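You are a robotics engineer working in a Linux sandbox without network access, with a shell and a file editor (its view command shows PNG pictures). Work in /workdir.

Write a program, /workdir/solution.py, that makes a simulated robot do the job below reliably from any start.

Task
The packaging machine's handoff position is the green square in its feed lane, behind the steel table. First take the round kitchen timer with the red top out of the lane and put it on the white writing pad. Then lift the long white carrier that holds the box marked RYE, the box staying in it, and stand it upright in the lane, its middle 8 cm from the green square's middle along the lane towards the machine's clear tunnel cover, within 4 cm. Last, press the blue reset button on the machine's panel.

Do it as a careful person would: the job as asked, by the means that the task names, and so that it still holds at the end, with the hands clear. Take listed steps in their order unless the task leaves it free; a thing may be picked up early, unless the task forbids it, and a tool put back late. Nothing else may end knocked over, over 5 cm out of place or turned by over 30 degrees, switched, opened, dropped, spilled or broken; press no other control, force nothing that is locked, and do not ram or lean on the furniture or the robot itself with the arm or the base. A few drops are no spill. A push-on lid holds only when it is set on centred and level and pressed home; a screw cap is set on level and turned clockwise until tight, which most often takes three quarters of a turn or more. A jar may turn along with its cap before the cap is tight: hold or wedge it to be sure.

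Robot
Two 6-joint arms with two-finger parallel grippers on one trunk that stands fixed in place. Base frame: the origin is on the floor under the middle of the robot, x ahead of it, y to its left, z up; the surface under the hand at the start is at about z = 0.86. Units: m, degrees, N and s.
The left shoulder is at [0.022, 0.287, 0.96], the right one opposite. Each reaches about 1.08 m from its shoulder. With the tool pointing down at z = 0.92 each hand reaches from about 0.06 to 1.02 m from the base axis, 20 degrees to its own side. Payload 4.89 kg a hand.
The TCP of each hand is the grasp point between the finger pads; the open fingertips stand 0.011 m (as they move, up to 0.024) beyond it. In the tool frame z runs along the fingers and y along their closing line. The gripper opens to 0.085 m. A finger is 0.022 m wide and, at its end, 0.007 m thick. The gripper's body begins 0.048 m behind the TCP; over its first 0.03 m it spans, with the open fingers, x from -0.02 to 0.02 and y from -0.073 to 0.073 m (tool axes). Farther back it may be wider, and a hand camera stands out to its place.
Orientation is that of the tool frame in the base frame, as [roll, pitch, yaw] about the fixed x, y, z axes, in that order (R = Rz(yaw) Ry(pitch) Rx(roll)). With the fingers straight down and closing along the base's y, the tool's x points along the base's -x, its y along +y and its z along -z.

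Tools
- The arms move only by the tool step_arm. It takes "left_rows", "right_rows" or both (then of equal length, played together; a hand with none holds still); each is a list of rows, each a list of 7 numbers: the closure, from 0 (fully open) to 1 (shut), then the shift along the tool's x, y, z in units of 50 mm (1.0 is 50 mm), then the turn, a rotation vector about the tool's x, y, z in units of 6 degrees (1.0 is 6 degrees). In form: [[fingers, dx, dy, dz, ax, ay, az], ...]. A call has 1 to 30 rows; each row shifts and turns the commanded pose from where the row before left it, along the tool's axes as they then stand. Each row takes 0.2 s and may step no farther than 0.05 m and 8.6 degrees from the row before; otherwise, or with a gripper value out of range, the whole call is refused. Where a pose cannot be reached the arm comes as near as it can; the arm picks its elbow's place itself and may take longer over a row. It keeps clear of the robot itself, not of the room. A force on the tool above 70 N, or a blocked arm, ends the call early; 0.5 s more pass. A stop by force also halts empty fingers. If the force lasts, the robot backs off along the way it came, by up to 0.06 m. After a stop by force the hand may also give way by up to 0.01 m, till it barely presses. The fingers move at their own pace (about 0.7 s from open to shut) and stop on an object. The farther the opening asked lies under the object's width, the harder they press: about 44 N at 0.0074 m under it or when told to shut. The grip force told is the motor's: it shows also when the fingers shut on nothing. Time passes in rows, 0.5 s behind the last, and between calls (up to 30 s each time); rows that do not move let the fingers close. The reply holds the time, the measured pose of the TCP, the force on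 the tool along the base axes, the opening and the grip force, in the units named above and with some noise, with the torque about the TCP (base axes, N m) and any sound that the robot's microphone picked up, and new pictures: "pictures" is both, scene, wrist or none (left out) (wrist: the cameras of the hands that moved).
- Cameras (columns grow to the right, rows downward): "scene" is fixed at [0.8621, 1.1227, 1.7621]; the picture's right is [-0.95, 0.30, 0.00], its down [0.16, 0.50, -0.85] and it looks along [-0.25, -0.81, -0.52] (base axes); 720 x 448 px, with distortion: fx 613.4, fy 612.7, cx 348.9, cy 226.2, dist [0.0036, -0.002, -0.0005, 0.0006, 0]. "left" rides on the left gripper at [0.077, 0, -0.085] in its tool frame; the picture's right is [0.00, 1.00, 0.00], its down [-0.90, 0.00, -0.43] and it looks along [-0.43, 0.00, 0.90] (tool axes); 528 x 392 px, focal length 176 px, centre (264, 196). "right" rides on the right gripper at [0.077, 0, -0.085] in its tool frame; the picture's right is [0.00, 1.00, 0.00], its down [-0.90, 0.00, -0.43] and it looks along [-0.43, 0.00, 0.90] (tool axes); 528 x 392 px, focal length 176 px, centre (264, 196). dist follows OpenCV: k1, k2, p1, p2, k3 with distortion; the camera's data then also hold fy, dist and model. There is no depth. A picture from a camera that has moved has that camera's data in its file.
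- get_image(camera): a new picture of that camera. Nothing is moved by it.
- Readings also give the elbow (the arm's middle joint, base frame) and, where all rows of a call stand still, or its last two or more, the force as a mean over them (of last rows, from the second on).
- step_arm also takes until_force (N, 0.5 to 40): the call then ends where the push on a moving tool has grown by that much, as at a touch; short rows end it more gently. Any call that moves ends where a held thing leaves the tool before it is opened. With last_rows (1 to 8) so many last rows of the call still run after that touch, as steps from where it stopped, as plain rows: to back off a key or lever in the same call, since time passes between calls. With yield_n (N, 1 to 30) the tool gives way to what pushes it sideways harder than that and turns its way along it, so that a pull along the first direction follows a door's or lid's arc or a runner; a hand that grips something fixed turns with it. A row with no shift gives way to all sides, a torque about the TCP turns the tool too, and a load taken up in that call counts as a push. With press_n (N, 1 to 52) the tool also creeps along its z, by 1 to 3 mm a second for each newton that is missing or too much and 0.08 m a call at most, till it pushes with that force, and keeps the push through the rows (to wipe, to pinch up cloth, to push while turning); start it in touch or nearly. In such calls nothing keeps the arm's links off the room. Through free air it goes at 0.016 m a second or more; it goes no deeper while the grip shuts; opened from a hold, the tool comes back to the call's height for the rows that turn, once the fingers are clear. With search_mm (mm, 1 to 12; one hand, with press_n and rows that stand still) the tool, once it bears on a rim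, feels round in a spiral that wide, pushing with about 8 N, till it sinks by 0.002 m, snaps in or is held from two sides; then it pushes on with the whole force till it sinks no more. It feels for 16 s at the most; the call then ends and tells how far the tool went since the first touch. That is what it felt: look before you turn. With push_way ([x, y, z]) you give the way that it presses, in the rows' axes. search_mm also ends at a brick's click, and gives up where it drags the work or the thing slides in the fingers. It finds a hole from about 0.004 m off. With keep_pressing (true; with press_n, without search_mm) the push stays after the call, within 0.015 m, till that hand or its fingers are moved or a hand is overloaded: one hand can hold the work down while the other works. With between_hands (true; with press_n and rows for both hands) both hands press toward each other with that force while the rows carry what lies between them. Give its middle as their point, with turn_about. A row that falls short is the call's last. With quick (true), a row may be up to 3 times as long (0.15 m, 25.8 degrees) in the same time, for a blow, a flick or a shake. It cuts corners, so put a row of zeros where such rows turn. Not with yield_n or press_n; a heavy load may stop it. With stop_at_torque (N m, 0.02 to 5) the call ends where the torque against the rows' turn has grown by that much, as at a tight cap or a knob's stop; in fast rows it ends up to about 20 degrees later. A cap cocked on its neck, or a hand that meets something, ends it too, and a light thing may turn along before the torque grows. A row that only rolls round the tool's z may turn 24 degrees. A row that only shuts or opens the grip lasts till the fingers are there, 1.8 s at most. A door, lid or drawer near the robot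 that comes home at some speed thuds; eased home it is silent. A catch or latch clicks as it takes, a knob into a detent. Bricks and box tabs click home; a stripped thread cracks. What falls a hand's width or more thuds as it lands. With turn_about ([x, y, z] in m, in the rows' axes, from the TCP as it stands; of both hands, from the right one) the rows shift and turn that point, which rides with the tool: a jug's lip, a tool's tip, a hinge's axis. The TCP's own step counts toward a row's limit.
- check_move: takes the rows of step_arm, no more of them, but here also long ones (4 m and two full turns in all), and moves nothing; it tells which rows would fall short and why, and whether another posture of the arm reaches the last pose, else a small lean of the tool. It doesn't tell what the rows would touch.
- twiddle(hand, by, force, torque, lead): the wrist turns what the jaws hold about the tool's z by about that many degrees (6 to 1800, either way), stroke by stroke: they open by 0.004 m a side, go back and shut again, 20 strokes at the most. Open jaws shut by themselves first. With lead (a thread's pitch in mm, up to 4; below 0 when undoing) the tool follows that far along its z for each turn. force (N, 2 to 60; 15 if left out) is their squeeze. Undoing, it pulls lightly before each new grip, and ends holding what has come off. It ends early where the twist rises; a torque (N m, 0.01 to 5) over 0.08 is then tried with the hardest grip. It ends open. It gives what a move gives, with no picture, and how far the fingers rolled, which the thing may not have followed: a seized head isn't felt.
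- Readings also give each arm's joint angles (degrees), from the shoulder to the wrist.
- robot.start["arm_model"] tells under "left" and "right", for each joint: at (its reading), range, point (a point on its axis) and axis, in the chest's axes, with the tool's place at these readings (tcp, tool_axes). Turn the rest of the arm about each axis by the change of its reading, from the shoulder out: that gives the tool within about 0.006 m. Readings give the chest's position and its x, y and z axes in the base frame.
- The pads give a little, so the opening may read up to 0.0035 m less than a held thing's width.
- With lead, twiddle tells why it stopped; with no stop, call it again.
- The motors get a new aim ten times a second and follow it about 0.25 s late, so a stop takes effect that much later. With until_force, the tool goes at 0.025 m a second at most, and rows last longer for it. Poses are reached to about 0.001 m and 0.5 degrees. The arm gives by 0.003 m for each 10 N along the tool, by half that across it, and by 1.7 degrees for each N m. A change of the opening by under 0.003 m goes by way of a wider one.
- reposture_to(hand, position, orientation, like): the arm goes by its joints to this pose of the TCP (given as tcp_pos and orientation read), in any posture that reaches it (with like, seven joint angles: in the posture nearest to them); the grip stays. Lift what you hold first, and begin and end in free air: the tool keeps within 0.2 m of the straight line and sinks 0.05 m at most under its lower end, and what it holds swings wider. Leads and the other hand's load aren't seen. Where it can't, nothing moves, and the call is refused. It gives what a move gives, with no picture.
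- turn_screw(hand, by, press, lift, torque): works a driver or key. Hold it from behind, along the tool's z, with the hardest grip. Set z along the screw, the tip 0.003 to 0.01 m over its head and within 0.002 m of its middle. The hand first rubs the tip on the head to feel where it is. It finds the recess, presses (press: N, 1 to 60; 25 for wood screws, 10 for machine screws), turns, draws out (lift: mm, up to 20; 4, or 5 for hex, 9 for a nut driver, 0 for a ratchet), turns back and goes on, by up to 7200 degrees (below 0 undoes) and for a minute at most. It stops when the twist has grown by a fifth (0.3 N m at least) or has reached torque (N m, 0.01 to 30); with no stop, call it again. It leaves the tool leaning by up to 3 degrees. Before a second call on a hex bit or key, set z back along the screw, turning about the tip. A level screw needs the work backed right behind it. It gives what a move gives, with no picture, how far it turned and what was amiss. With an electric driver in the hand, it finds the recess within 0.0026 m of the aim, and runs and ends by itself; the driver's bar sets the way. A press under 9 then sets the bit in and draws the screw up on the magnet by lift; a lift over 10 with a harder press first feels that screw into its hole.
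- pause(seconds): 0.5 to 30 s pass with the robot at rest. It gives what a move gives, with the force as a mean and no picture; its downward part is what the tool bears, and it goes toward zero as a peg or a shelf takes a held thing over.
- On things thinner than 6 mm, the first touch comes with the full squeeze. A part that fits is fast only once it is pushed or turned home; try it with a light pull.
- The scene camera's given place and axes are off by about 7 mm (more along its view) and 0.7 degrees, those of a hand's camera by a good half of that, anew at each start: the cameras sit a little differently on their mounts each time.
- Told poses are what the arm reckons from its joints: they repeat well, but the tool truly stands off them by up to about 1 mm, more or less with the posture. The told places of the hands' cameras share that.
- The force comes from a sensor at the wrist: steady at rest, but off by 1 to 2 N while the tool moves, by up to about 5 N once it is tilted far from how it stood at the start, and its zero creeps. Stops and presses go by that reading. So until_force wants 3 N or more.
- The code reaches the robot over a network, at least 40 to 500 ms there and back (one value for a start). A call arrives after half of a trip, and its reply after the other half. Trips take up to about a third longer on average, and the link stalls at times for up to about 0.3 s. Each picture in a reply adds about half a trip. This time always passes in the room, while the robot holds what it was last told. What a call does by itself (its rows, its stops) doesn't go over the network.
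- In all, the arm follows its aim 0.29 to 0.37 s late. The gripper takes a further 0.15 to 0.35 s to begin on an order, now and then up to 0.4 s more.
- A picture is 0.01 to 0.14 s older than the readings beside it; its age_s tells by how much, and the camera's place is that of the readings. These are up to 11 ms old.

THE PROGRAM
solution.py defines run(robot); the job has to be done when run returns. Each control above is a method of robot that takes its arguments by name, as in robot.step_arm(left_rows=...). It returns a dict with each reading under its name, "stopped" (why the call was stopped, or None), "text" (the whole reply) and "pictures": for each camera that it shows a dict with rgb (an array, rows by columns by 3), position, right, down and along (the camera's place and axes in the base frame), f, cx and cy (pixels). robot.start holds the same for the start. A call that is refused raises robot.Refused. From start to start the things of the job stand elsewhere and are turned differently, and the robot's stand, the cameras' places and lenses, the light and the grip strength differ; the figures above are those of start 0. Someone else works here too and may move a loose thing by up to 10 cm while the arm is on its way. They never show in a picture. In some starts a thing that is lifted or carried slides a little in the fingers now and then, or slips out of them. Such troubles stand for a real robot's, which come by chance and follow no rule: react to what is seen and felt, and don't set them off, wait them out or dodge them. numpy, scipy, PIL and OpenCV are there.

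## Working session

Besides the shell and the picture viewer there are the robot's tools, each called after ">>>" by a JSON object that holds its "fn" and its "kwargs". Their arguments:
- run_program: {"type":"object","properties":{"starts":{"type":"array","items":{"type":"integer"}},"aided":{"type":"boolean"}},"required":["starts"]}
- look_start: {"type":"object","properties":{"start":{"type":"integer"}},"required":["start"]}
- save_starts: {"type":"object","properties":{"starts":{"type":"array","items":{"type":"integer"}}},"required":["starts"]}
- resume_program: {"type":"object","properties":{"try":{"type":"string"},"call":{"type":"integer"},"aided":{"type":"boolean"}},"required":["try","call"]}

Start 0 reads:
t: 0.0
left_tcp_pos: [0.4428, 0.17, 1.2175]
left_orientation: [180.0, 0.0, 180.0]
left_wrist_force: [0.0, 0.0, 0.0]
left_moment: [0.0, 0.0, 0.0]
left_width: 0.0853
left_gripper_force: 0.1
left_joint angles: [16.1, -6.4, 0.0, 85.0, 78.7, 90.0, 16.1]
left_elbow: [0.0129, 0.4259, 1.3819]
right_tcp_pos: [0.4786, -0.2913, 1.2226]
right_orientation: [-180.0, -0.1, -180.0]
right_wrist_force: [0.0, 0.0, 0.0]
right_moment: [0.0, 0.0, 0.0]
right_width: 0.0853
right_gripper_force: 0.1
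right_joint angles: [-0.7, -8.9, 0.0, 86.4, 77.5, 90.0, -0.7]
right_elbow: [-0.005, -0.412, 1.3801]
chest position: [-0.0, -0.0, 0.9599]
chest axes: [[1.0, 0.0, 0.0], [0.0, 1.0, 0.0], [0.0, 0.0, 1.0]]
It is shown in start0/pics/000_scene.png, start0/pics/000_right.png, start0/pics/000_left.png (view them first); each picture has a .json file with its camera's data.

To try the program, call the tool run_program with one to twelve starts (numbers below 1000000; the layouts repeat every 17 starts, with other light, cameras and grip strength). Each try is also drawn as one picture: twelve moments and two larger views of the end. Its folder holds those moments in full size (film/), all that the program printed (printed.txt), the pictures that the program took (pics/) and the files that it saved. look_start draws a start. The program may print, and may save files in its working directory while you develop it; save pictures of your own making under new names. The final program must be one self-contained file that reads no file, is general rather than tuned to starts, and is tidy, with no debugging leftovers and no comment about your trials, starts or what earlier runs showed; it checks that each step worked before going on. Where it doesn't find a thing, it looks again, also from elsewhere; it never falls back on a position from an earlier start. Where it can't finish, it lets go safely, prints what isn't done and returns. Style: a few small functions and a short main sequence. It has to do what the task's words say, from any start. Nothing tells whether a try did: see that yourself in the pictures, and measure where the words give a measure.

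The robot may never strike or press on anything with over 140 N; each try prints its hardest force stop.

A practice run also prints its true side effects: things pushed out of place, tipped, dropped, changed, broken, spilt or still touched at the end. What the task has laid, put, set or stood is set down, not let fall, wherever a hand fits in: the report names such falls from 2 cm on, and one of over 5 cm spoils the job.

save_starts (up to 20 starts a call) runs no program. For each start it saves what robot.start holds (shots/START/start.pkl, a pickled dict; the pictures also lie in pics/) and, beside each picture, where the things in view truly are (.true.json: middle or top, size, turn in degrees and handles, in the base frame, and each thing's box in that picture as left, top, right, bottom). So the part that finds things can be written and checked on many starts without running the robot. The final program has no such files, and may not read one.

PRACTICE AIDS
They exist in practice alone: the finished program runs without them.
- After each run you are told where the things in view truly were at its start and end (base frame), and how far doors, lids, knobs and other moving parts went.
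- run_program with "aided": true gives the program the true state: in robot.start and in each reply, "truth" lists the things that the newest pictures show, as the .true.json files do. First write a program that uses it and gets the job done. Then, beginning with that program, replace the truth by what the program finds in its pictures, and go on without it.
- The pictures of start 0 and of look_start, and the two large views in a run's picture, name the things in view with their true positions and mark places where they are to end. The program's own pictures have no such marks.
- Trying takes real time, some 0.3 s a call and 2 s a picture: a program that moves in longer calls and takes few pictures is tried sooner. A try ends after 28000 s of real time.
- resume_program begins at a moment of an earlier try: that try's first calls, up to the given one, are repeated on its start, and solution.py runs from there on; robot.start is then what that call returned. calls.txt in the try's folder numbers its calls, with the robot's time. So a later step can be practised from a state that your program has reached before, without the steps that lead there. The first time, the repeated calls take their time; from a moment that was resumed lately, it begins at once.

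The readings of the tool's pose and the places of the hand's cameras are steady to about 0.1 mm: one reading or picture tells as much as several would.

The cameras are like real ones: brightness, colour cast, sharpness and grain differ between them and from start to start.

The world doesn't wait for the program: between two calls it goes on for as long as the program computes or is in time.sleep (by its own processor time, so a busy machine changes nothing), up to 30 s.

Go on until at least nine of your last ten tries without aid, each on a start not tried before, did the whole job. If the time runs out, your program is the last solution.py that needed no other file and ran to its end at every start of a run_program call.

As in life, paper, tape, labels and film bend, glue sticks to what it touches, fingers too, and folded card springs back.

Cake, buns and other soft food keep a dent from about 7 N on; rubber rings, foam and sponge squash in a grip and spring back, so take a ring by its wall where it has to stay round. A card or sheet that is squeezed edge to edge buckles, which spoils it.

```bash
cd /workdir; ls -laR . | head -50; cat start0/pics/*.json; nproc; free -g; python3 -c "import cv2, scipy, numpy; print(cv2.__version__, scipy.__version__, numpy.__version__)"; pip list 2>/dev/null
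```

```text
.:
total 16
drwxr-xr-x  4 agent agent 4096 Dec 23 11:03 .
drwxr-xr-x 22 root  root  4096 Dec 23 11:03 ..
drwxr-xr-x  2 agent agent 4096 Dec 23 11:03 pics
drwxr-xr-x  3 agent agent 4096 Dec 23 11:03 start0

./pics:
total 8
drwxr-xr-x 2 agent agent 4096 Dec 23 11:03 .
drwxr-xr-x 4 agent agent 4096 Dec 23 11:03 ..

./start0:
total 12
drwxr-xr-x 3 agent agent 4096 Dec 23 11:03 .
drwxr-xr-x 4 agent agent 4096 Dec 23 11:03 ..
drwxr-xr-x 2 agent agent 4096 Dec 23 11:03 pics

./start0/pics:
total 1108
drwxr-xr-x 2 agent agent   4096 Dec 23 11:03 .
drwxr-xr-x 3 agent agent   4096 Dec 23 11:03 ..
-rw-r--r-- 1 agent agent    195 Jan  1  1970 000_left.json
-rw-r--r-- 1 agent agent 315099 Jan  1  1970 000_left.png
-rw-r--r-- 1 agent agent    193 Jan  1  1970 000_right.json
-rw-r--r-- 1 agent agent 339237 Jan  1  1970 000_right.png
-rw-r--r-- 1 agent agent    275 Jan  1  1970 000_scene.json
-rw-r--r-- 1 agent agent 455365 Jan  1  1970 000_scene.png
{"position": [0.3655, 0.17, 1.3021], "right": [-0.0001, 1.0, -0.0002], "down": [0.9021, 0.0001, 0.4314], "along": [0.4314, -0.0003, -0.9021], "f": 176.5, "cx": 264.0, "cy": 196.0, "age_s": 0.038}{"position": [0.4022, -0.2922, 1.3068], "right": [-0.0002, 1.0, 0.0005], "down": [0.9025, -0.0, 0.4307], "along": [0.4307, 0.0005, -0.9025], "f": 176.5, "cx": 264.0, "cy": 196.0, "age_s": 0.05}{"position": [0.8621, 1.1227, 1.7621], "right": [-0.9548, 0.2974, 0.0], "down": [0.156, 0.5009, -0.8513], "along": [-0.2532, -0.8128, -0.5246], "f": 613.4, "cx": 348.9, "cy": 226.2, "fy": 612.7, "dist": [0.0036, -0.002, -0.0005, 0.0006, 0], "model": "radial", "age_s": 0.094}2
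               total        used        free      shared  buff/cache   available
Mem:               3           0           3           0           0           3
Swap:              0           0           0
4.12.0 1.16.1 2.3.5
```

View /workdir/start0/pics/000_scene.png

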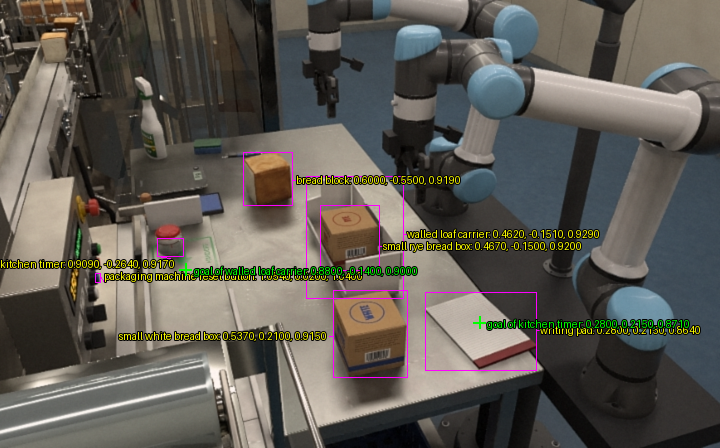

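View /workdir/start0/pics/000_right.png

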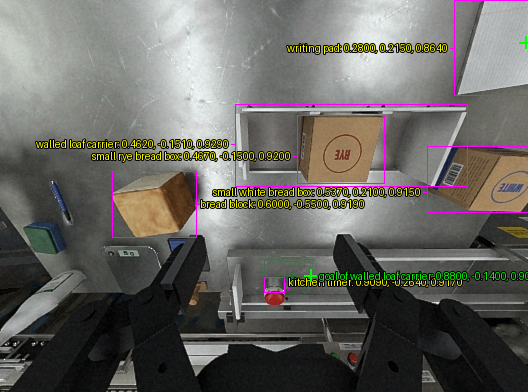

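View /workdir/start0/pics/000_left.png

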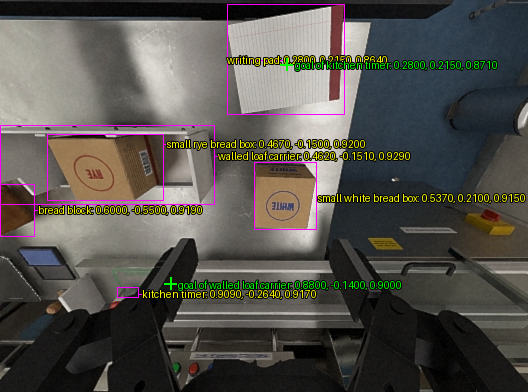

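>>> {"fn": "save_starts", "kwargs": {"starts": [0,1,2,3,4,5,6,7,8,9,10,11,12,13,14,15,16]}}

```text
shots/0: start.pkl, pics/000_scene.true.json, pics/000_right.true.json, pics/000_left.true.json
shots/1: start.pkl, pics/000_scene.true.json, pics/000_right.true.json, pics/000_left.true.json
shots/2: start.pkl, pics/000_scene.true.json, pics/000_right.true.json, pics/000_left.true.json
shots/3: start.pkl, pics/000_scene.true.json, pics/000_right.true.json, pics/000_left.true.json
shots/4: start.pkl, pics/000_scene.true.json, pics/000_right.true.json, pics/000_left.true.json
shots/5: start.pkl, pics/000_scene.true.json, pics/000_right.true.json, pics/000_left.true.json
shots/6: start.pkl, pics/000_scene.true.json, pics/000_right.true.json, pics/000_left.true.json
shots/7: start.pkl, pics/000_scene.true.json, pics/000_right.true.json, pics/000_left.true.json
shots/8: start.pkl, pics/000_scene.true.json, pics/000_right.true.json, pics/000_left.true.json
shots/9: start.pkl, pics/000_scene.true.json, pics/000_right.true.json, pics/000_left.true.json
shots/10: start.pkl, pics/000_scene.true.json, pics/000_right.true.json, pics/000_left.true.json
shots/11: start.pkl, pics/000_scene.true.json, pics/000_right.true.json, pics/000_left.true.json
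shots/12: start.pkl, pics/000_scene.true.json, pics/000_right.true.json, pics/000_left.true.json
shots/13: start.pkl, pics/000_scene.true.json, pics/000_right.true.json, pics/000_left.true.json
shots/14: start.pkl, pics/000_scene.true.json, pics/000_right.true.json, pics/000_left.true.json
shots/15: start.pkl, pics/000_scene.true.json, pics/000_right.true.json, pics/000_left.true.json
shots/16: start.pkl, pics/000_scene.true.json, pics/000_right.true.json, pics/000_left.true.json
```

```bash
cd /workdir; ls shots/0 shots/0/pics; cat shots/0/pics/000_scene.true.json; echo; cat shots/0/pics/000_right.true.json; echo; python3 -c "
import pickle
s=pickle.load(open('shots/0/start.pkl','rb'))
for k,v in s.items():
    if k!='pictures': print(k, v)
print({k:{kk:(vv if kk!='rgb' else vv.shape) for kk,vv in v.items()} for k,v in s['pictures'].items()})
"
```

```text
shots/0:
pics
start.pkl

shots/0/pics:
000_left.json
000_left.png
000_left.true.json
000_right.json
000_right.png
000_right.true.json
000_scene.json
000_scene.png
000_scene.true.json
{"time_s": 0.0, "things": [{"name": "kitchen timer", "centre": [0.909, -0.264, 0.917], "size": [0.062, 0.062, 0.034], "yaw": -173.0, "tilt": 0, "foot_top_z": [0.9, 0.934], "box": [157, 238, 183, 256]}, {"name": "writing pad", "centre": [0.28, 0.215, 0.864], "size": [0.148, 0.21, 0.008], "yaw": 8.0, "tilt": 0, "foot_top_z": [0.86, 0.868], "box": [425, 292, 536, 370]}, {"name": "walled loaf carrier", "centre": [0.462, -0.151, 0.929], "size": [0.146, 0.387, 0.138], "yaw": 0.0, "tilt": 0, "foot_top_z": [0.86, 0.998], "box": [306, 176, 403, 298]}, {"name": "packaging machine handoff position", "top": [0.88, -0.22, 0.9], "size": [0.164, 0.164], "yaw": -90.0}, {"name": "packaging machine reset button", "centre": [1.054, 0.02, 1.04], "handles":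 [[1.046, 0.02, 1.04]], "moves": "slides", "axis": [1.0, 0.0, 0.0], "now": -0.0, "shut_open": [0.0, 0.004], "box": [95, 273, 100, 282]}, {"name": "small white bread box", "centre": [0.537, 0.21, 0.915], "size": [0.12, 0.12, 0.11], "yaw": -92.0, "tilt": 0, "foot_top_z": [0.86, 0.97], "box": [333, 290, 407, 377]}, {"name": "small rye bread box", "centre": [0.467, -0.15, 0.92], "size": [0.12, 0.12, 0.11], "yaw": -90.0, "tilt": 0, "foot_top_z": [0.865, 0.975], "box": [320, 205, 379, 270]}, {"name": "bread block", "centre": [0.6, -0.55, 0.919], "corners": [[0.662, -0.596, 0.895], [0.647, -0.489, 0.896], [0.538, -0.505, 0.895], [0.553, -0.611, 0.895]], "top_z": 0.978, "box": [243, 152, 292, 205]}]}
{"time_s": 0.0, "things": [{"name": "kitchen timer", "centre": [0.909, -0.264, 0.917], "size": [0.062, 0.062, 0.034], "yaw": -173.0, "tilt": 0, "foot_top_z": [0.9, 0.934], "box": [264, 277, 284, 292]}, {"name": "writing pad", "centre": [0.28, 0.215, 0.864], "size": [0.148, 0.21, 0.008], "yaw": 8.0, "tilt": 0, "foot_top_z": [0.86, 0.868], "box": [454, 0, 528, 95]}, {"name": "walled loaf carrier", "centre": [0.462, -0.151, 0.929], "size": [0.146, 0.387, 0.138], "yaw": 0.0, "tilt": 0, "foot_top_z": [0.86, 0.998], "box": [235, 104, 467, 186]}, {"name": "packaging machine handoff position", "top": [0.88, -0.22, 0.9], "size": [0.164, 0.164], "yaw": -90.0}, {"name": "packaging machine reset button", "centre": [1.054, 0.02, 1.04], "handles": [[1.046, 0.02, 1.04]], "moves": "slides", "axis": [1.0, 0.0, 0.0], "now": -0.0, "shut_open": [0.0, 0.004]}, {"name": "small white bread box", "centre": [0.537, 0.21, 0.915], "size": [0.12, 0.12, 0.11], "yaw": -92.0, "tilt": 0, "foot_top_z": [0.86, 0.97], "box": [427, 146, 528, 212]}, {"name": "small rye bread box", "centre": [0.467, -0.15, 0.92], "size":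 [0.12, 0.12, 0.11], "yaw": -90.0, "tilt": 0, "foot_top_z": [0.865, 0.975], "box": [297, 115, 384, 183]}, {"name": "bread block", "centre": [0.6, -0.55, 0.919], "corners": [[0.662, -0.596, 0.895], [0.647, -0.489, 0.896], [0.538, -0.505, 0.895], [0.553, -0.611, 0.895]], "top_z": 0.978, "box": [112, 171, 196, 237]}]}
stopped None
text t: 0.0
left_tcp_pos: [0.4428, 0.17, 1.2175]
left_orientation: [180.0, 0.0, 180.0]
left_wrist_force: [0.0, 0.0, 0.0]
left_moment: [0.0, 0.0, 0.0]
left_width: 0.0853
left_gripper_force: 0.1
left_joint angles: [16.1, -6.4, 0.0, 85.0, 78.7, 90.0, 16.1]
left_elbow: [0.0129, 0.4259, 1.3819]
right_tcp_pos: [0.4786, -0.2913, 1.2226]
right_orientation: [-180.0, -0.1, -180.0]
right_wrist_force: [0.0, 0.0, 0.0]
right_moment: [0.0, 0.0, 0.0]
right_width: 0.0853
right_gripper_force: 0.1
right_joint angles: [-0.7, -8.9, 0.0, 86.4, 77.5, 90.0, -0.7]
right_elbow: [-0.005, -0.412, 1.3801]
chest position: [-0.0, -0.0, 0.9599]
chest axes: [[1.0, 0.0, 0.0], [0.0, 1.0, 0.0], [0.0, 0.0, 1.0]]
t 0.0
left_tcp_pos [0.4428, 0.17, 1.2175]
left_orientation [180.0, 0.0, 180.0]
left_wrist_force [0.0, 0.0, 0.0]
left_moment [0.0, 0.0, 0.0]
left_width 0.0853
left_gripper_force 0.1
left_joint angles [16.1, -6.4, 0.0, 85.0, 78.7, 90.0, 16.1]
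left_elbow [0.0129, 0.4259, 1.3819]
right_tcp_pos [0.4786, -0.2913, 1.2226]
right_orientation [-180.0, -0.1, -180.0]
right_wrist_force [0.0, 0.0, 0.0]
right_moment [0.0, 0.0, 0.0]
right_width 0.0853
right_gripper_force 0.1
right_joint angles [-0.7, -8.9, 0.0, 86.4, 77.5, 90.0, -0.7]
right_elbow [-0.005, -0.412, 1.3801]
chest position [-0.0, -0.0, 0.9599]
chest axes [[1.0, 0.0, 0.0], [0.0, 1.0, 0.0], [0.0, 0.0, 1.0]]
arm_model {'left': {'at': [16.11, -6.38, 0.0, 85.05, 78.68, 89.98, 16.11], 'range': [[-170.0, 170.0], [-95.0, 112.0], [0.0, 0.0], [2.0, 164.0], [-66.0, 273.0], [-170.0, 170.0], [-175.0, 175.0]], 'point': [[0.06, 0.42, 0.0], [0.0217, 0.2874, 0.0], [0.0217, 0.2874, 0.0], [0.0127, 0.4264, 0.4224], [0.3819, 0.3198, 0.4994], [0.3467, 0.1977, 0.4994], [0.4428, 0.17, 0.3994]], 'axis': [[0.0, 0.0, -1.0], [0.2774, 0.9607, 0.0], [0.0, 0.0, 0.0], [0.2774, 0.9607, 0.0], [-0.2774, -0.9607, 0.0], [0.9607, -0.2774, 0.0002], [-0.0001, 0.0003, 1.0]], 'slides': [False, False, False, False, False, False, False], 'tcp': [0.4428, 0.1699, 0.2574], 'tool_axes': [[-1.0, -0.0001, -0.0001], [-0.0001, 1.0, -0.0003], [0.0001, -0.0003, -1.0]]}, 'right': {'at': [-0.74, -8.88, 0.0, 86.39, 77.46, 89.98, -0.74], 'range': [[-170.0, 170.0], [-95.0, 112.0], [0.0, 0.0], [2.0, 164.0], [-66.0, 273.0], [-170.0, 170.0], [-175.0, 175.0]], 'point': [[0.06, -0.42, 0.0], [0.0618, -0.282, 0.0], [0.0618, -0.282, 0.0], [-0.0055, -0.4122, 0.4199], [0.3772, -0.4171, 0.5047], [0.3789, -0.2901, 0.5047], [0.4788, -0.2914, 0.4046]], 'axis': [[0.0, 0.0, 1.0], [0.0129, 0.9999, 0.0], [0.0, 0.0, 0.0], [0.0129, 0.9999, 0.0], [-0.0129, -0.9999, 0.0], [-0.9999, 0.0129, 0.0009], [-0.0009, 0.0003, -1.0]], 'slides': [False, False, False, False, False, False, False], 'tcp': [0.4786, -0.2913, 0.2625], 'tool_axes': [[-1.0, 0.0001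, 0.0009], [0.0001, 1.0, 0.0003], [-0.0009, 0.0003, -1.0]]}}
{'scene': {'position': array([0.8621, 1.1227, 1.7621]), 'right': array([-0.9548,  0.2974,  0.    ]), 'down': array([ 0.156 ,  0.5009, -0.8513]), 'along': array([-0.2532, -0.8128, -0.5246]), 'f': 613.4, 'cx': 348.9, 'cy': 226.2, 'fy': 612.7, 'dist': array([ 0.0036, -0.002 , -0.0005,  0.0006,  0.    ]), 'model': 'radial', 'age_s': 0.094, 'rgb': (448, 720, 3)}, 'right': {'position': array([ 0.4022, -0.2922,  1.3068]), 'right': array([-2.e-04,  1.e+00,  5.e-04]), 'down': array([ 0.9025, -0.    ,  0.4307]), 'along': array([ 4.307e-01,  5.000e-04, -9.025e-01]), 'f': 176.5, 'cx': 264.0, 'cy': 196.0, 'age_s': 0.05, 'rgb': (392, 528, 3)}, 'left': {'position': array([0.3655, 0.17  , 1.3021]), 'right': array([-1.e-04,  1.e+00, -2.e-04]), 'down': array([9.021e-01, 1.000e-04, 4.314e-01]), 'along': array([ 4.314e-01, -3.000e-04, -9.021e-01]), 'f': 176.5, 'cx': 264.0, 'cy': 196.0, 'age_s': 0.038, 'rgb': (392, 528, 3)}}
```

```bash
cd /workdir; cat > tab.py <<'E'
import json,pickle,sys,glob
import numpy as np
def truth(i):
    T={}
    for c in ('scene','left','right'):
        for t in json.load(open(f'shots/{i}/pics/000_{c}.true.json'))['things']:
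            T[t['name']]=t
    return T
if __name__=='__main__':
    ids=sorted(int(p.split('/')[1]) for p in glob.glob('shots/*'))
    names=set()
    for i in ids: names|=set(truth(i))
    for n in sorted(names):
        print(n)
        for i in ids:
            t=truth(i).get(n)
            if t: print('  ',i,{k:v for k,v in t.items() if k not in('name','box','corners','moves','shut_open')})
    for i in ids:
        s=pickle.load(open(f'shots/{i}/start.pkl','rb'))
        p=s['pictures']['scene']
        print(i,s['left_tcp_pos'],s['left_orientation'],s['right_tcp_pos'],s['right_orientation'],s['chest position'],p['position'],p['along'],p['f'],s['pictures']['left']['f'],s['pictures']['right']['f'], list(s['pictures']['left'].keys()))
E
python3 tab.py
```

```text
bread block
   0 {'centre': [0.6, -0.55, 0.919], 'top_z': 0.978}
   2 {'centre': [0.6, -0.65, 0.919], 'top_z': 0.978}
   3 {'centre': [0.6, -0.6, 0.919], 'top_z': 0.978}
   4 {'centre': [0.6, -0.6, 0.919], 'top_z': 0.978}
   7 {'centre': [0.6, -0.55, 0.919], 'top_z': 0.978}
   8 {'centre': [0.6, -0.4, 0.919], 'top_z': 0.978}
   11 {'centre': [0.6, -0.65, 0.919], 'top_z': 0.978}
   13 {'centre': [0.6, -0.6, 0.919], 'top_z': 0.978}
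   15 {'centre': [0.6, -0.6, 0.919], 'top_z': 0.978}
dial
   2 {'centre': [0.911, -0.39, 0.948], 'axis': [0.0, 0.0, -1.0], 'pivot': [0.911, -0.39, 0.939], 'now': 0.0}
   7 {'centre': [0.847, -0.27, 0.948], 'axis': [0.0, 0.0, -1.0], 'pivot': [0.847, -0.27, 0.939], 'now': 0.0}
   11 {'centre': [0.904, -0.392, 0.948], 'axis': [0.0, 0.0, -1.0], 'pivot': [0.904, -0.392, 0.939], 'now': 0.0}
   12 {'centre': [0.827, -0.402, 0.948], 'axis': [0.0, 0.0, -1.0], 'pivot': [0.827, -0.402, 0.939], 'now': 0.0}
   15 {'centre': [0.83, -0.201, 0.948], 'axis': [0.0, 0.0, -1.0], 'pivot': [0.83, -0.201, 0.939], 'now': 0.0}
feed pusher
   2 {'centre': [0.913, -0.479, 0.949], 'axis': [0.0, 1.0, 0.0], 'now': 0.0}
   3 {'centre': [0.913, -0.429, 0.949], 'axis': [0.0, 1.0, 0.0], 'now': 0.0}
ink pad
   2 {'centre': [0.82, -0.635, 0.868], 'size': [0.11, 0.144, 0.016], 'yaw': -90.0, 'tilt': 0, 'foot_top_z': [0.86, 0.876]}
kitchen timer
   0 {'centre': [0.909, -0.264, 0.917], 'size': [0.062, 0.062, 0.034], 'yaw': -173.0, 'tilt': 0, 'foot_top_z': [0.9, 0.934]}
   1 {'centre': [0.915, -0.294, 0.917], 'size': [0.062, 0.062, 0.034], 'yaw': -124.0, 'tilt': 0, 'foot_top_z': [0.9, 0.934]}
   2 {'centre': [0.911, -0.39, 0.917], 'size': [0.062, 0.062, 0.034], 'yaw': -118.0, 'tilt': 0, 'foot_top_z': [0.9, 0.934]}
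   3 {'centre': [0.909, -0.341, 0.917], 'size': [0.062, 0.062, 0.034], 'yaw': 132.0, 'tilt': 0, 'foot_top_z': [0.9, 0.934]}
   4 {'centre': [0.885, -0.289, 0.917], 'size': [0.062, 0.062, 0.034], 'yaw': -48.0, 'tilt': 0, 'foot_top_z': [0.9, 0.934]}
   5 {'centre': [0.917, -0.248, 0.917], 'size': [0.062, 0.062, 0.034], 'yaw': -19.0, 'tilt': 0, 'foot_top_z': [0.9, 0.934]}
   6 {'centre': [0.873, -0.218, 0.917], 'size': [0.062, 0.062, 0.034], 'yaw': 16.0, 'tilt': 0, 'foot_top_z': [0.9, 0.934]}
   7 {'centre': [0.847, -0.27, 0.917], 'size': [0.062, 0.062, 0.034], 'yaw': -120.0, 'tilt': 0, 'foot_top_z': [0.9, 0.934]}
   8 {'centre': [0.864, -0.125, 0.917], 'size': [0.062, 0.062, 0.034], 'yaw': -47.0, 'tilt': 0, 'foot_top_z': [0.9, 0.934]}
   9 {'centre': [0.898, -0.376, 0.917], 'size': [0.062, 0.062, 0.034], 'yaw': -61.0, 'tilt': 0, 'foot_top_z': [0.9, 0.934]}
   10 {'centre': [0.913, -0.193, 0.917], 'size': [0.062, 0.062, 0.034], 'yaw': 76.0, 'tilt': 0, 'foot_top_z': [0.9, 0.934]}
   11 {'centre': [0.904, -0.392, 0.917], 'size': [0.062, 0.062, 0.034], 'yaw': 17.0, 'tilt': 0, 'foot_top_z': [0.9, 0.934]}
   12 {'centre': [0.827, -0.402, 0.917], 'size': [0.062, 0.062, 0.034], 'yaw': -40.0, 'tilt': 0, 'foot_top_z': [0.9, 0.934]}
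   13 {'centre': [0.912, -0.311, 0.917], 'size': [0.062, 0.062, 0.034], 'yaw': 22.0, 'tilt': 0, 'foot_top_z': [0.9, 0.934]}
   14 {'centre': [0.917, -0.27, 0.917], 'size': [0.062, 0.062, 0.034], 'yaw': -71.0, 'tilt': 0, 'foot_top_z': [0.9, 0.934]}
   15 {'centre': [0.83, -0.201, 0.917], 'size': [0.062, 0.062, 0.034], 'yaw': 153.0, 'tilt': 0, 'foot_top_z': [0.9, 0.934]}
   16 {'centre': [0.903, -0.188, 0.917], 'size': [0.062, 0.062, 0.034], 'yaw': -9.0, 'tilt': 0, 'foot_top_z': [0.9, 0.934]}
packaging machine handoff position
   0 {'top': [0.88, -0.22, 0.9], 'size': [0.164, 0.164], 'yaw': -90.0}
   1 {'top': [0.88, -0.27, 0.9], 'size': [0.164, 0.164], 'yaw': -90.0}
   2 {'top': [0.88, -0.32, 0.9], 'size': [0.164, 0.164], 'yaw': -90.0}
   3 {'top': [0.88, -0.27, 0.9], 'size': [0.164, 0.164], 'yaw': -90.0}
   4 {'top': [0.88, -0.27, 0.9], 'size': [0.164, 0.164], 'yaw': -90.0}
   5 {'top': [0.88, -0.22, 0.9], 'size': [0.164, 0.164], 'yaw': -90.0}
   6 {'top': [0.88, -0.27, 0.9], 'size': [0.164, 0.164], 'yaw': -90.0}
   7 {'top': [0.88, -0.22, 0.9], 'size': [0.164, 0.164], 'yaw': -90.0}
   8 {'top': [0.88, -0.07, 0.9], 'size': [0.164, 0.164], 'yaw': -90.0}
   9 {'top': [0.88, -0.32, 0.9], 'size': [0.164, 0.164], 'yaw': -90.0}
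   10 {'top': [0.88, -0.27, 0.9], 'size': [0.164, 0.164], 'yaw': -90.0}
   11 {'top': [0.88, -0.32, 0.9], 'size': [0.164, 0.164], 'yaw': -90.0}
   12 {'top': [0.88, -0.32, 0.9], 'size': [0.164, 0.164], 'yaw': -90.0}
   13 {'top': [0.88, -0.27, 0.9], 'size': [0.164, 0.164], 'yaw': -90.0}
   14 {'top': [0.88, -0.27, 0.9], 'size': [0.164, 0.164], 'yaw': -90.0}
   15 {'top': [0.88, -0.27, 0.9], 'size': [0.164, 0.164], 'yaw': -90.0}
   16 {'top': [0.88, -0.22, 0.9], 'size': [0.164, 0.164], 'yaw': -90.0}
packaging machine reset button
   0 {'centre': [1.054, 0.02, 1.04], 'handles': [[1.046, 0.02, 1.04]], 'axis': [1.0, 0.0, 0.0], 'now': -0.0}
   1 {'centre': [1.054, -0.03, 1.04], 'handles': [[1.046, -0.03, 1.04]], 'axis': [1.0, 0.0, 0.0], 'now': -0.0}
   2 {'centre': [1.054, -0.08, 1.04], 'handles': [[1.046, -0.08, 1.04]], 'axis': [1.0, 0.0, 0.0], 'now': -0.0}
   3 {'centre': [1.054, -0.03, 1.04], 'handles': [[1.046, -0.03, 1.04]], 'axis': [1.0, 0.0, 0.0], 'now': -0.0}
   4 {'centre': [1.054, -0.03, 1.04], 'handles': [[1.046, -0.03, 1.04]], 'axis': [1.0, 0.0, 0.0], 'now': -0.0}
   5 {'centre': [1.054, 0.02, 1.04], 'handles': [[1.046, 0.02, 1.04]], 'axis': [1.0, 0.0, 0.0], 'now': -0.0}
   6 {'centre': [1.054, -0.03, 1.04], 'handles': [[1.046, -0.03, 1.04]], 'axis': [1.0, 0.0, 0.0], 'now': -0.0}
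   7 {'centre': [1.054, 0.02, 1.04], 'handles': [[1.046, 0.02, 1.04]], 'axis': [1.0, 0.0, 0.0], 'now': -0.0}
   8 {'centre': [1.054, 0.17, 1.04], 'handles': [[1.046, 0.17, 1.04]], 'axis': [1.0, 0.0, 0.0], 'now': -0.0}
   9 {'centre': [1.054, -0.08, 1.04], 'handles': [[1.046, -0.08, 1.04]], 'axis': [1.0, 0.0, 0.0], 'now': -0.0}
   10 {'centre': [1.054, -0.03, 1.04], 'handles': [[1.046, -0.03, 1.04]], 'axis': [1.0, 0.0, 0.0], 'now': -0.0}
   11 {'centre': [1.054, -0.08, 1.04], 'handles': [[1.046, -0.08, 1.04]], 'axis': [1.0, 0.0, 0.0], 'now': -0.0}
   12 {'centre': [1.054, -0.08, 1.04], 'handles': [[1.046, -0.08, 1.04]], 'axis': [1.0, 0.0, 0.0], 'now': -0.0}
   13 {'centre': [1.054, -0.03, 1.04], 'handles': [[1.046, -0.03, 1.04]], 'axis': [1.0, 0.0, 0.0], 'now': -0.0}
   14 {'centre': [1.054, -0.03, 1.04], 'handles': [[1.046, -0.03, 1.04]], 'axis': [1.0, 0.0, 0.0], 'now': -0.0}
   15 {'centre': [1.054, -0.03, 1.04], 'handles': [[1.046, -0.03, 1.04]], 'axis': [1.0, 0.0, 0.0], 'now': -0.0}
   16 {'centre': [1.054, 0.02, 1.04], 'handles': [[1.046, 0.02, 1.04]], 'axis': [1.0, 0.0, 0.0], 'now': -0.0}
small rye bread box
   0 {'centre': [0.467, -0.15, 0.92], 'size': [0.12, 0.12, 0.11], 'yaw': -90.0, 'tilt': 0, 'foot_top_z': [0.865, 0.975]}
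   1 {'centre': [0.55, -0.115, 0.92], 'size': [0.12, 0.12, 0.11], 'yaw': -90.0, 'tilt': 0, 'foot_top_z': [0.865, 0.975]}
   2 {'centre': [0.617, -0.25, 0.92], 'size': [0.12, 0.12, 0.11], 'yaw': -90.0, 'tilt': 0, 'foot_top_z': [0.865, 0.975]}
   3 {'centre': [0.55, -0.313, 0.92], 'size': [0.12, 0.12, 0.11], 'yaw': -90.0, 'tilt': 0, 'foot_top_z': [0.865, 0.975]}
   4 {'centre': [0.55, -0.27, 0.92], 'size': [0.12, 0.12, 0.11], 'yaw': -90.0, 'tilt': 0, 'foot_top_z': [0.865, 0.975]}
   5 {'centre': [0.55, -0.241, 0.92], 'size': [0.12, 0.12, 0.11], 'yaw': -90.0, 'tilt': 0, 'foot_top_z': [0.865, 0.975]}
   6 {'centre': [0.55, -0.254, 0.92], 'size': [0.12, 0.12, 0.11], 'yaw': -90.0, 'tilt': 0, 'foot_top_z': [0.865, 0.975]}
   7 {'centre': [0.55, -0.182, 0.92], 'size': [0.12, 0.12, 0.11], 'yaw': -90.0, 'tilt': 0, 'foot_top_z': [0.865, 0.975]}
   8 {'centre': [0.636, 0.0, 0.92], 'size': [0.12, 0.12, 0.11], 'yaw': -90.0, 'tilt': 0, 'foot_top_z': [0.865, 0.975]}
   9 {'centre': [0.461, -0.25, 0.92], 'size': [0.12, 0.12, 0.11], 'yaw': -90.0, 'tilt': 0, 'foot_top_z': [0.865, 0.975]}
   10 {'centre': [0.55, -0.251, 0.92], 'size': [0.12, 0.12, 0.11], 'yaw': -90.0, 'tilt': 0, 'foot_top_z': [0.865, 0.975]}
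   11 {'centre': [0.55, -0.287, 0.92], 'size': [0.12, 0.12, 0.11], 'yaw': -90.0, 'tilt': 0, 'foot_top_z': [0.865, 0.975]}
   12 {'centre': [0.594, -0.25, 0.92], 'size': [0.12, 0.12, 0.11], 'yaw': -90.0, 'tilt': 0, 'foot_top_z': [0.865, 0.975]}
   13 {'centre': [0.55, -0.144, 0.92], 'size': [0.12, 0.12, 0.11], 'yaw': -90.0, 'tilt': 0, 'foot_top_z': [0.865, 0.975]}
   14 {'centre': [0.55, -0.15, 0.92], 'size': [0.12, 0.12, 0.11], 'yaw': -90.0, 'tilt': 0, 'foot_top_z': [0.865, 0.975]}
   15 {'centre': [0.515, -0.2, 0.92], 'size': [0.12, 0.12, 0.11], 'yaw': -90.0, 'tilt': 0, 'foot_top_z': [0.865, 0.975]}
   16 {'centre': [0.496, -0.15, 0.92], 'size': [0.12, 0.12, 0.11], 'yaw': -90.0, 'tilt': 0, 'foot_top_z': [0.865, 0.975]}
small white bread box
   0 {'centre': [0.537, 0.21, 0.915], 'size': [0.12, 0.12, 0.11], 'yaw': -92.0, 'tilt': 0, 'foot_top_z': [0.86, 0.97]}
   2 {'centre': [0.687, 0.11, 0.915], 'size': [0.12, 0.12, 0.11], 'yaw': -92.0, 'tilt': 0, 'foot_top_z': [0.86, 0.97]}
   3 {'centre': [0.62, 0.047, 0.915], 'size': [0.12, 0.12, 0.11], 'yaw': -92.0, 'tilt': 0, 'foot_top_z': [0.86, 0.97]}
   4 {'centre': [0.62, 0.09, 0.915], 'size': [0.12, 0.12, 0.11], 'yaw': -92.0, 'tilt': 0, 'foot_top_z': [0.86, 0.97]}
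   5 {'centre': [0.62, 0.119, 0.915], 'size': [0.12, 0.12, 0.11], 'yaw': -92.0, 'tilt': 0, 'foot_top_z': [0.86, 0.97]}
   6 {'centre': [0.62, 0.106, 0.915], 'size': [0.12, 0.12, 0.11], 'yaw': -92.0, 'tilt': 0, 'foot_top_z': [0.86, 0.97]}
   7 {'centre': [0.62, 0.178, 0.915], 'size': [0.12, 0.12, 0.11], 'yaw': -92.0, 'tilt': 0, 'foot_top_z': [0.86, 0.97]}
   9 {'centre': [0.531, 0.11, 0.915], 'size': [0.12, 0.12, 0.11], 'yaw': -92.0, 'tilt': 0, 'foot_top_z': [0.86, 0.97]}
   10 {'centre': [0.62, 0.109, 0.915], 'size': [0.12, 0.12, 0.11], 'yaw': -92.0, 'tilt': 0, 'foot_top_z': [0.86, 0.97]}
   11 {'centre': [0.62, 0.073, 0.915], 'size': [0.12, 0.12, 0.11], 'yaw': -92.0, 'tilt': 0, 'foot_top_z': [0.86, 0.97]}
   12 {'centre': [0.664, 0.11, 0.915], 'size': [0.12, 0.12, 0.11], 'yaw': -92.0, 'tilt': 0, 'foot_top_z': [0.86, 0.97]}
   13 {'centre': [0.62, 0.216, 0.915], 'size': [0.12, 0.12, 0.11], 'yaw': -92.0, 'tilt': 0, 'foot_top_z': [0.86, 0.97]}
   14 {'centre': [0.62, 0.21, 0.915], 'size': [0.12, 0.12, 0.11], 'yaw': -92.0, 'tilt': 0, 'foot_top_z': [0.86, 0.97]}
   15 {'centre': [0.585, 0.16, 0.915], 'size': [0.12, 0.12, 0.11], 'yaw': -92.0, 'tilt': 0, 'foot_top_z': [0.86, 0.97]}
   16 {'centre': [0.566, 0.21, 0.915], 'size': [0.12, 0.12, 0.11], 'yaw': -92.0, 'tilt': 0, 'foot_top_z': [0.86, 0.97]}
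walled loaf carrier
   0 {'centre': [0.462, -0.151, 0.929], 'size': [0.146, 0.387, 0.138], 'yaw': 0.0, 'tilt': 0, 'foot_top_z': [0.86, 0.998]}
   1 {'centre': [0.545, -0.117, 0.929], 'size': [0.146, 0.387, 0.138], 'yaw': 0.0, 'tilt': 0, 'foot_top_z': [0.86, 0.998]}
   2 {'centre': [0.612, -0.251, 0.929], 'size': [0.146, 0.387, 0.138], 'yaw': 0.0, 'tilt': 0, 'foot_top_z': [0.86, 0.998]}
   3 {'centre': [0.545, -0.314, 0.929], 'size': [0.146, 0.387, 0.138], 'yaw': 0.0, 'tilt': 0, 'foot_top_z': [0.86, 0.998]}
   4 {'centre': [0.545, -0.272, 0.929], 'size': [0.146, 0.387, 0.138], 'yaw': 0.0, 'tilt': 0, 'foot_top_z': [0.86, 0.998]}
   5 {'centre': [0.545, -0.243, 0.929], 'size': [0.146, 0.387, 0.138], 'yaw': 0.0, 'tilt': 0, 'foot_top_z': [0.86, 0.998]}
   6 {'centre': [0.545, -0.256, 0.929], 'size': [0.146, 0.387, 0.138], 'yaw': 0.0, 'tilt': 0, 'foot_top_z': [0.86, 0.998]}
   7 {'centre': [0.545, -0.183, 0.929], 'size': [0.146, 0.387, 0.138], 'yaw': 0.0, 'tilt': 0, 'foot_top_z': [0.86, 0.998]}
   8 {'centre': [0.631, -0.001, 0.929], 'size': [0.146, 0.387, 0.138], 'yaw': 0.0, 'tilt': 0, 'foot_top_z': [0.86, 0.998]}
   9 {'centre': [0.456, -0.251, 0.929], 'size': [0.146, 0.387, 0.138], 'yaw': 0.0, 'tilt': 0, 'foot_top_z': [0.86, 0.998]}
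   10 {'centre': [0.545, -0.253, 0.929], 'size': [0.146, 0.387, 0.138], 'yaw': 0.0, 'tilt': 0, 'foot_top_z': [0.86, 0.998]}
   11 {'centre': [0.545, -0.289, 0.929], 'size': [0.146, 0.387, 0.138], 'yaw': 0.0, 'tilt': 0, 'foot_top_z': [0.86, 0.998]}
   12 {'centre': [0.589, -0.251, 0.929], 'size': [0.146, 0.387, 0.138], 'yaw': 0.0, 'tilt': 0, 'foot_top_z': [0.86, 0.998]}
   13 {'centre': [0.545, -0.145, 0.929], 'size': [0.146, 0.387, 0.138], 'yaw': 0.0, 'tilt': 0, 'foot_top_z': [0.86, 0.998]}
   14 {'centre': [0.545, -0.152, 0.929], 'size': [0.146, 0.387, 0.138], 'yaw': 0.0, 'tilt': 0, 'foot_top_z': [0.86, 0.998]}
   15 {'centre': [0.51, -0.202, 0.929], 'size': [0.146, 0.387, 0.138], 'yaw': 0.0, 'tilt': 0, 'foot_top_z': [0.86, 0.998]}
   16 {'centre': [0.491, -0.151, 0.929], 'size': [0.146, 0.387, 0.138], 'yaw': 0.0, 'tilt': 0, 'foot_top_z': [0.86, 0.998]}
writing pad
   0 {'centre': [0.28, 0.215, 0.864], 'size': [0.148, 0.21, 0.008], 'yaw': 8.0, 'tilt': 0, 'foot_top_z': [0.86, 0.868]}
   1 {'centre': [0.303, 0.149, 0.864], 'size': [0.148, 0.21, 0.008], 'yaw': 149.0, 'tilt': 0, 'foot_top_z': [0.86, 0.868]}
   2 {'centre': [0.296, -0.054, 0.864], 'size': [0.148, 0.21, 0.008], 'yaw': 102.0, 'tilt': 0, 'foot_top_z': [0.86, 0.868]}
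   3 {'centre': [0.322, -0.007, 0.864], 'size': [0.148, 0.21, 0.008], 'yaw': -113.0, 'tilt': 0, 'foot_top_z': [0.86, 0.868]}
   4 {'centre': [0.421, 0.165, 0.864], 'size': [0.148, 0.21, 0.008], 'yaw': 31.0, 'tilt': 0, 'foot_top_z': [0.86, 0.868]}
   5 {'centre': [0.445, 0.08, 0.864], 'size': [0.148, 0.21, 0.008], 'yaw': 8.0, 'tilt': 0, 'foot_top_z': [0.86, 0.868]}
   6 {'centre': [0.454, 0.077, 0.864], 'size': [0.148, 0.21, 0.008], 'yaw': 8.0, 'tilt': 0, 'foot_top_z': [0.86, 0.868]}
   7 {'centre': [0.356, 0.125, 0.864], 'size': [0.148, 0.21, 0.008], 'yaw': -98.0, 'tilt': 0, 'foot_top_z': [0.86, 0.868]}
   8 {'centre': [0.367, 0.227, 0.864], 'size': [0.148, 0.21, 0.008], 'yaw': -53.0, 'tilt': 0, 'foot_top_z': [0.86, 0.868]}
   9 {'centre': [0.33, 0.114, 0.864], 'size': [0.148, 0.21, 0.008], 'yaw': -164.0, 'tilt': 0, 'foot_top_z': [0.86, 0.868]}
   10 {'centre': [0.302, -0.094, 0.864], 'size': [0.148, 0.21, 0.008], 'yaw': 137.0, 'tilt': 0, 'foot_top_z': [0.86, 0.868]}
   11 {'centre': [0.341, 0.008, 0.864], 'size': [0.148, 0.21, 0.008], 'yaw': -11.0, 'tilt': 0, 'foot_top_z': [0.86, 0.868]}
   12 {'centre': [0.301, 0.16, 0.864], 'size': [0.148, 0.21, 0.008], 'yaw': -145.0, 'tilt': 0, 'foot_top_z': [0.86, 0.868]}
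   13 {'centre': [0.322, 0.043, 0.864], 'size': [0.148, 0.21, 0.008], 'yaw': 40.0, 'tilt': 0, 'foot_top_z': [0.86, 0.868]}
   14 {'centre': [0.318, 0.069, 0.864], 'size': [0.148, 0.21, 0.008], 'yaw': -114.0, 'tilt': 0, 'foot_top_z': [0.86, 0.868]}
   15 {'centre': [0.334, 0.164, 0.864], 'size': [0.148, 0.21, 0.008], 'yaw': -5.0, 'tilt': 0, 'foot_top_z': [0.86, 0.868]}
   16 {'centre': [0.39, 0.214, 0.864], 'size': [0.148, 0.21, 0.008], 'yaw': 3.0, 'tilt': 0, 'foot_top_z': [0.86, 0.868]}
0 [0.4428, 0.17, 1.2175] [180.0, 0.0, 180.0] [0.4786, -0.2913, 1.2226] [-180.0, -0.1, -180.0] [-0.0, -0.0, 0.9599] [0.8621 1.1227 1.7621] [-0.2532 -0.8128 -0.5246] 613.4 176.5 176.5 ['position', 'right', 'down', 'along', 'f', 'cx', 'cy', 'age_s', 'rgb']
1 [0.3802, 0.0775, 1.2772] [-180.0, 0.0, -180.0] [0.4939, -0.2658, 1.2309] [-179.9, 0.0, 179.9] [0.0, 0.0, 0.96] [ 0.8505 -0.702   1.7461] [-0.1337  0.6424 -0.7546] 485.5 176.5 176.5 ['position', 'right', 'down', 'along', 'f', 'cx', 'cy', 'age_s', 'rgb']
2 [0.3787, 0.0843, 1.2332] [180.0, 0.0, -180.0] [0.5336, -0.4531, 1.1771] [-179.9, 0.1, 179.9] [-0.0001, -0.0001, 0.9599] [0.8892 0.4428 1.7504] [-0.3353 -0.6005 -0.7259] 557.6 176.5 176.5 ['position', 'right', 'down', 'along', 'f', 'cx', 'cy', 'age_s', 'rgb']
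3 [0.3786, 0.0835, 1.2471] [-179.9, 0.0, -180.0] [0.5546, -0.436, 1.2162] [180.0, 0.0, 180.0] [-0.0001, 0.0001, 0.96] [0.9164 0.4758 1.7096] [-0.3637 -0.6194 -0.6958] 559.6 176.5 176.5 ['position', 'right', 'down', 'along', 'f', 'cx', 'cy', 'age_s', 'rgb']
4 [0.4606, 0.1134, 1.1917] [-180.0, 0.0, 180.0] [0.4958, -0.2613, 1.1885] [-180.0, 0.0, 180.0] [-0.0001, -0.0001, 0.96] [1.0454 0.4354 1.7783] [-0.4577 -0.4732 -0.7527] 584.2 176.5 176.5 ['position', 'right', 'down', 'along', 'f', 'cx', 'cy', 'age_s', 'rgb']
5 [0.4533, 0.1385, 1.2257] [-180.0, 0.0, 180.0] [0.4176, -0.2239, 1.2655] [180.0, 0.0, -180.0] [-0.0001, 0.0001, 0.9598] [ 0.8106 -0.7236  1.7618] [-0.1639  0.6427 -0.7484] 542.0 176.5 176.5 ['position', 'right', 'down', 'along', 'f', 'cx', 'cy', 'age_s', 'rgb']
6 [0.3816, 0.0693, 1.2768] [180.0, 0.0, 180.0] [0.4032, -0.2491, 1.2698] [180.0, 0.0, 180.0] [-0.0001, -0.0, 0.96] [ 0.7021 -0.9229  1.5607] [-0.0664  0.84   -0.5385] 590.7 176.5 176.5 ['position', 'right', 'down', 'along', 'f', 'cx', 'cy', 'age_s', 'rgb']
7 [0.4411, 0.1753, 1.258] [180.0, 0.0, -179.9] [0.4709, -0.3042, 1.1855] [179.7, 0.1, 179.8] [0.0001, 0.0002, 0.96] [0.8654 0.6814 1.6067] [-0.3081 -0.7617 -0.5701] 523.2 176.5 176.5 ['position', 'right', 'down', 'along', 'f', 'cx', 'cy', 'age_s', 'rgb']
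8 [0.4099, 0.2383, 1.2687] [-179.9, 0.1, 180.0] [0.44, -0.1772, 1.2415] [180.0, 0.1, -180.0] [0.0, -0.0001, 0.96] [0.6937 0.6784 1.7783] [-0.1278 -0.651  -0.7483] 533.0 176.5 176.5 ['position', 'right', 'down', 'along', 'f', 'cx', 'cy', 'age_s', 'rgb']
9 [0.4575, 0.1249, 1.2122] [-180.0, 0.0, -180.0] [0.4334, -0.356, 1.254] [180.0, 0.1, 180.0] [0.0001, 0.0, 0.96] [ 0.6399 -0.858   1.7297] [-0.036   0.6936 -0.7195] 613.4 176.5 176.5 ['position', 'right', 'down', 'along', 'f', 'cx', 'cy', 'age_s', 'rgb']
10 [0.4492, 0.1525, 1.2053] [-180.0, 0.0, -180.0] [0.4131, -0.2323, 1.2559] [180.0, 0.0, -180.0] [-0.0, 0.0, 0.9599] [ 0.7008 -0.9145  1.6264] [-0.1161  0.7865 -0.6066] 603.1 176.5 176.5 ['position', 'right', 'down', 'along', 'f', 'cx', 'cy', 'age_s', 'rgb']
11 [0.3849, 0.056, 1.2797] [-179.9, 0.0, -180.0] [0.558, -0.3347, 1.2068] [-180.0, 0.0, 180.0] [0.0, 0.0, 0.9601] [1.0415 0.623  2.0332] [-0.3621 -0.552  -0.7511] 613.4 176.5 176.5 ['position', 'right', 'down', 'along', 'f', 'cx', 'cy', 'age_s', 'rgb']
12 [0.4621, 0.1098, 1.2191] [-179.9, -0.1, -179.9] [0.4742, -0.2987, 1.1954] [180.0, -0.1, -180.0] [0.0001, 0.0002, 0.9599] [ 0.9367 -0.8694  1.5981] [-0.2166  0.7511 -0.6236] 518.2 176.5 176.5 ['position', 'right', 'down', 'along', 'f', 'cx', 'cy', 'age_s', 'rgb']
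13 [0.3716, 0.1124, 1.269] [-179.9, 0.1, 179.9] [0.4545, -0.3278, 1.1903] [-180.0, 0.0, 179.9] [0.0001, -0.0, 0.9599] [1.0849 0.9117 1.7464] [-0.3988 -0.7609 -0.5119] 613.4 176.5 176.5 ['position', 'right', 'down', 'along', 'f', 'cx', 'cy', 'age_s', 'rgb']
14 [0.3818, 0.0703, 1.2318] [180.0, 0.0, 180.0] [0.4113, -0.2365, 1.2587] [180.0, 0.1, 180.0] [0.0, -0.0001, 0.9601] [ 0.4461 -0.9044  1.5874] [ 0.1183  0.8434 -0.5241] 593.9 176.5 176.5 ['position', 'right', 'down', 'along', 'f', 'cx', 'cy', 'age_s', 'rgb']
15 [0.4558, 0.1318, 1.2022] [-180.0, 0.0, 180.0] [0.5244, -0.2855, 1.1861] [-180.0, 0.0, 180.0] [0.0, 0.0001, 0.9601] [0.7011 0.7211 1.6715] [-0.1674 -0.7303 -0.6623] 509.6 176.5 176.5 ['position', 'right', 'down', 'along', 'f', 'cx', 'cy', 'age_s', 'rgb']
16 [0.5338, 0.1714, 1.1862] [-180.0, 0.0, 180.0] [0.4343, -0.1895, 1.2633] [179.9, 0.0, 179.7] [-0.0001, 0.0001, 0.9599] [0.9043 0.639  1.7126] [-0.3491 -0.6689 -0.6562] 551.0 176.5 176.5 ['position', 'right', 'down', 'along', 'f', 'cx', 'cy', 'age_s', 'rgb']
```

```bash
cd /workdir; mkdir -p v; python3 -c "
import pickle,cv2,numpy as np
for cam in ('scene','left','right'):
  ims=[pickle.load(open(f'shots/{i}/start.pkl','rb'))['pictures'][cam]['rgb'][...,::-1].copy() for i in range(17)]
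  for i,m in enumerate(ims): cv2.putText(m,str(i),(5,25),0,0.8,(0,255,255),2)
  ims.append(ims[0]*0)
  for k in range(3):
    s=ims[6*k:6*k+6]
    n=2 if cam=='scene' else 3
    cv2.imwrite(f'v/{cam}{k}.png',np.vstack([np.hstack(s[j:j+n]) for j in range(0,6,n)]))
"
```

```text
(no output)
```

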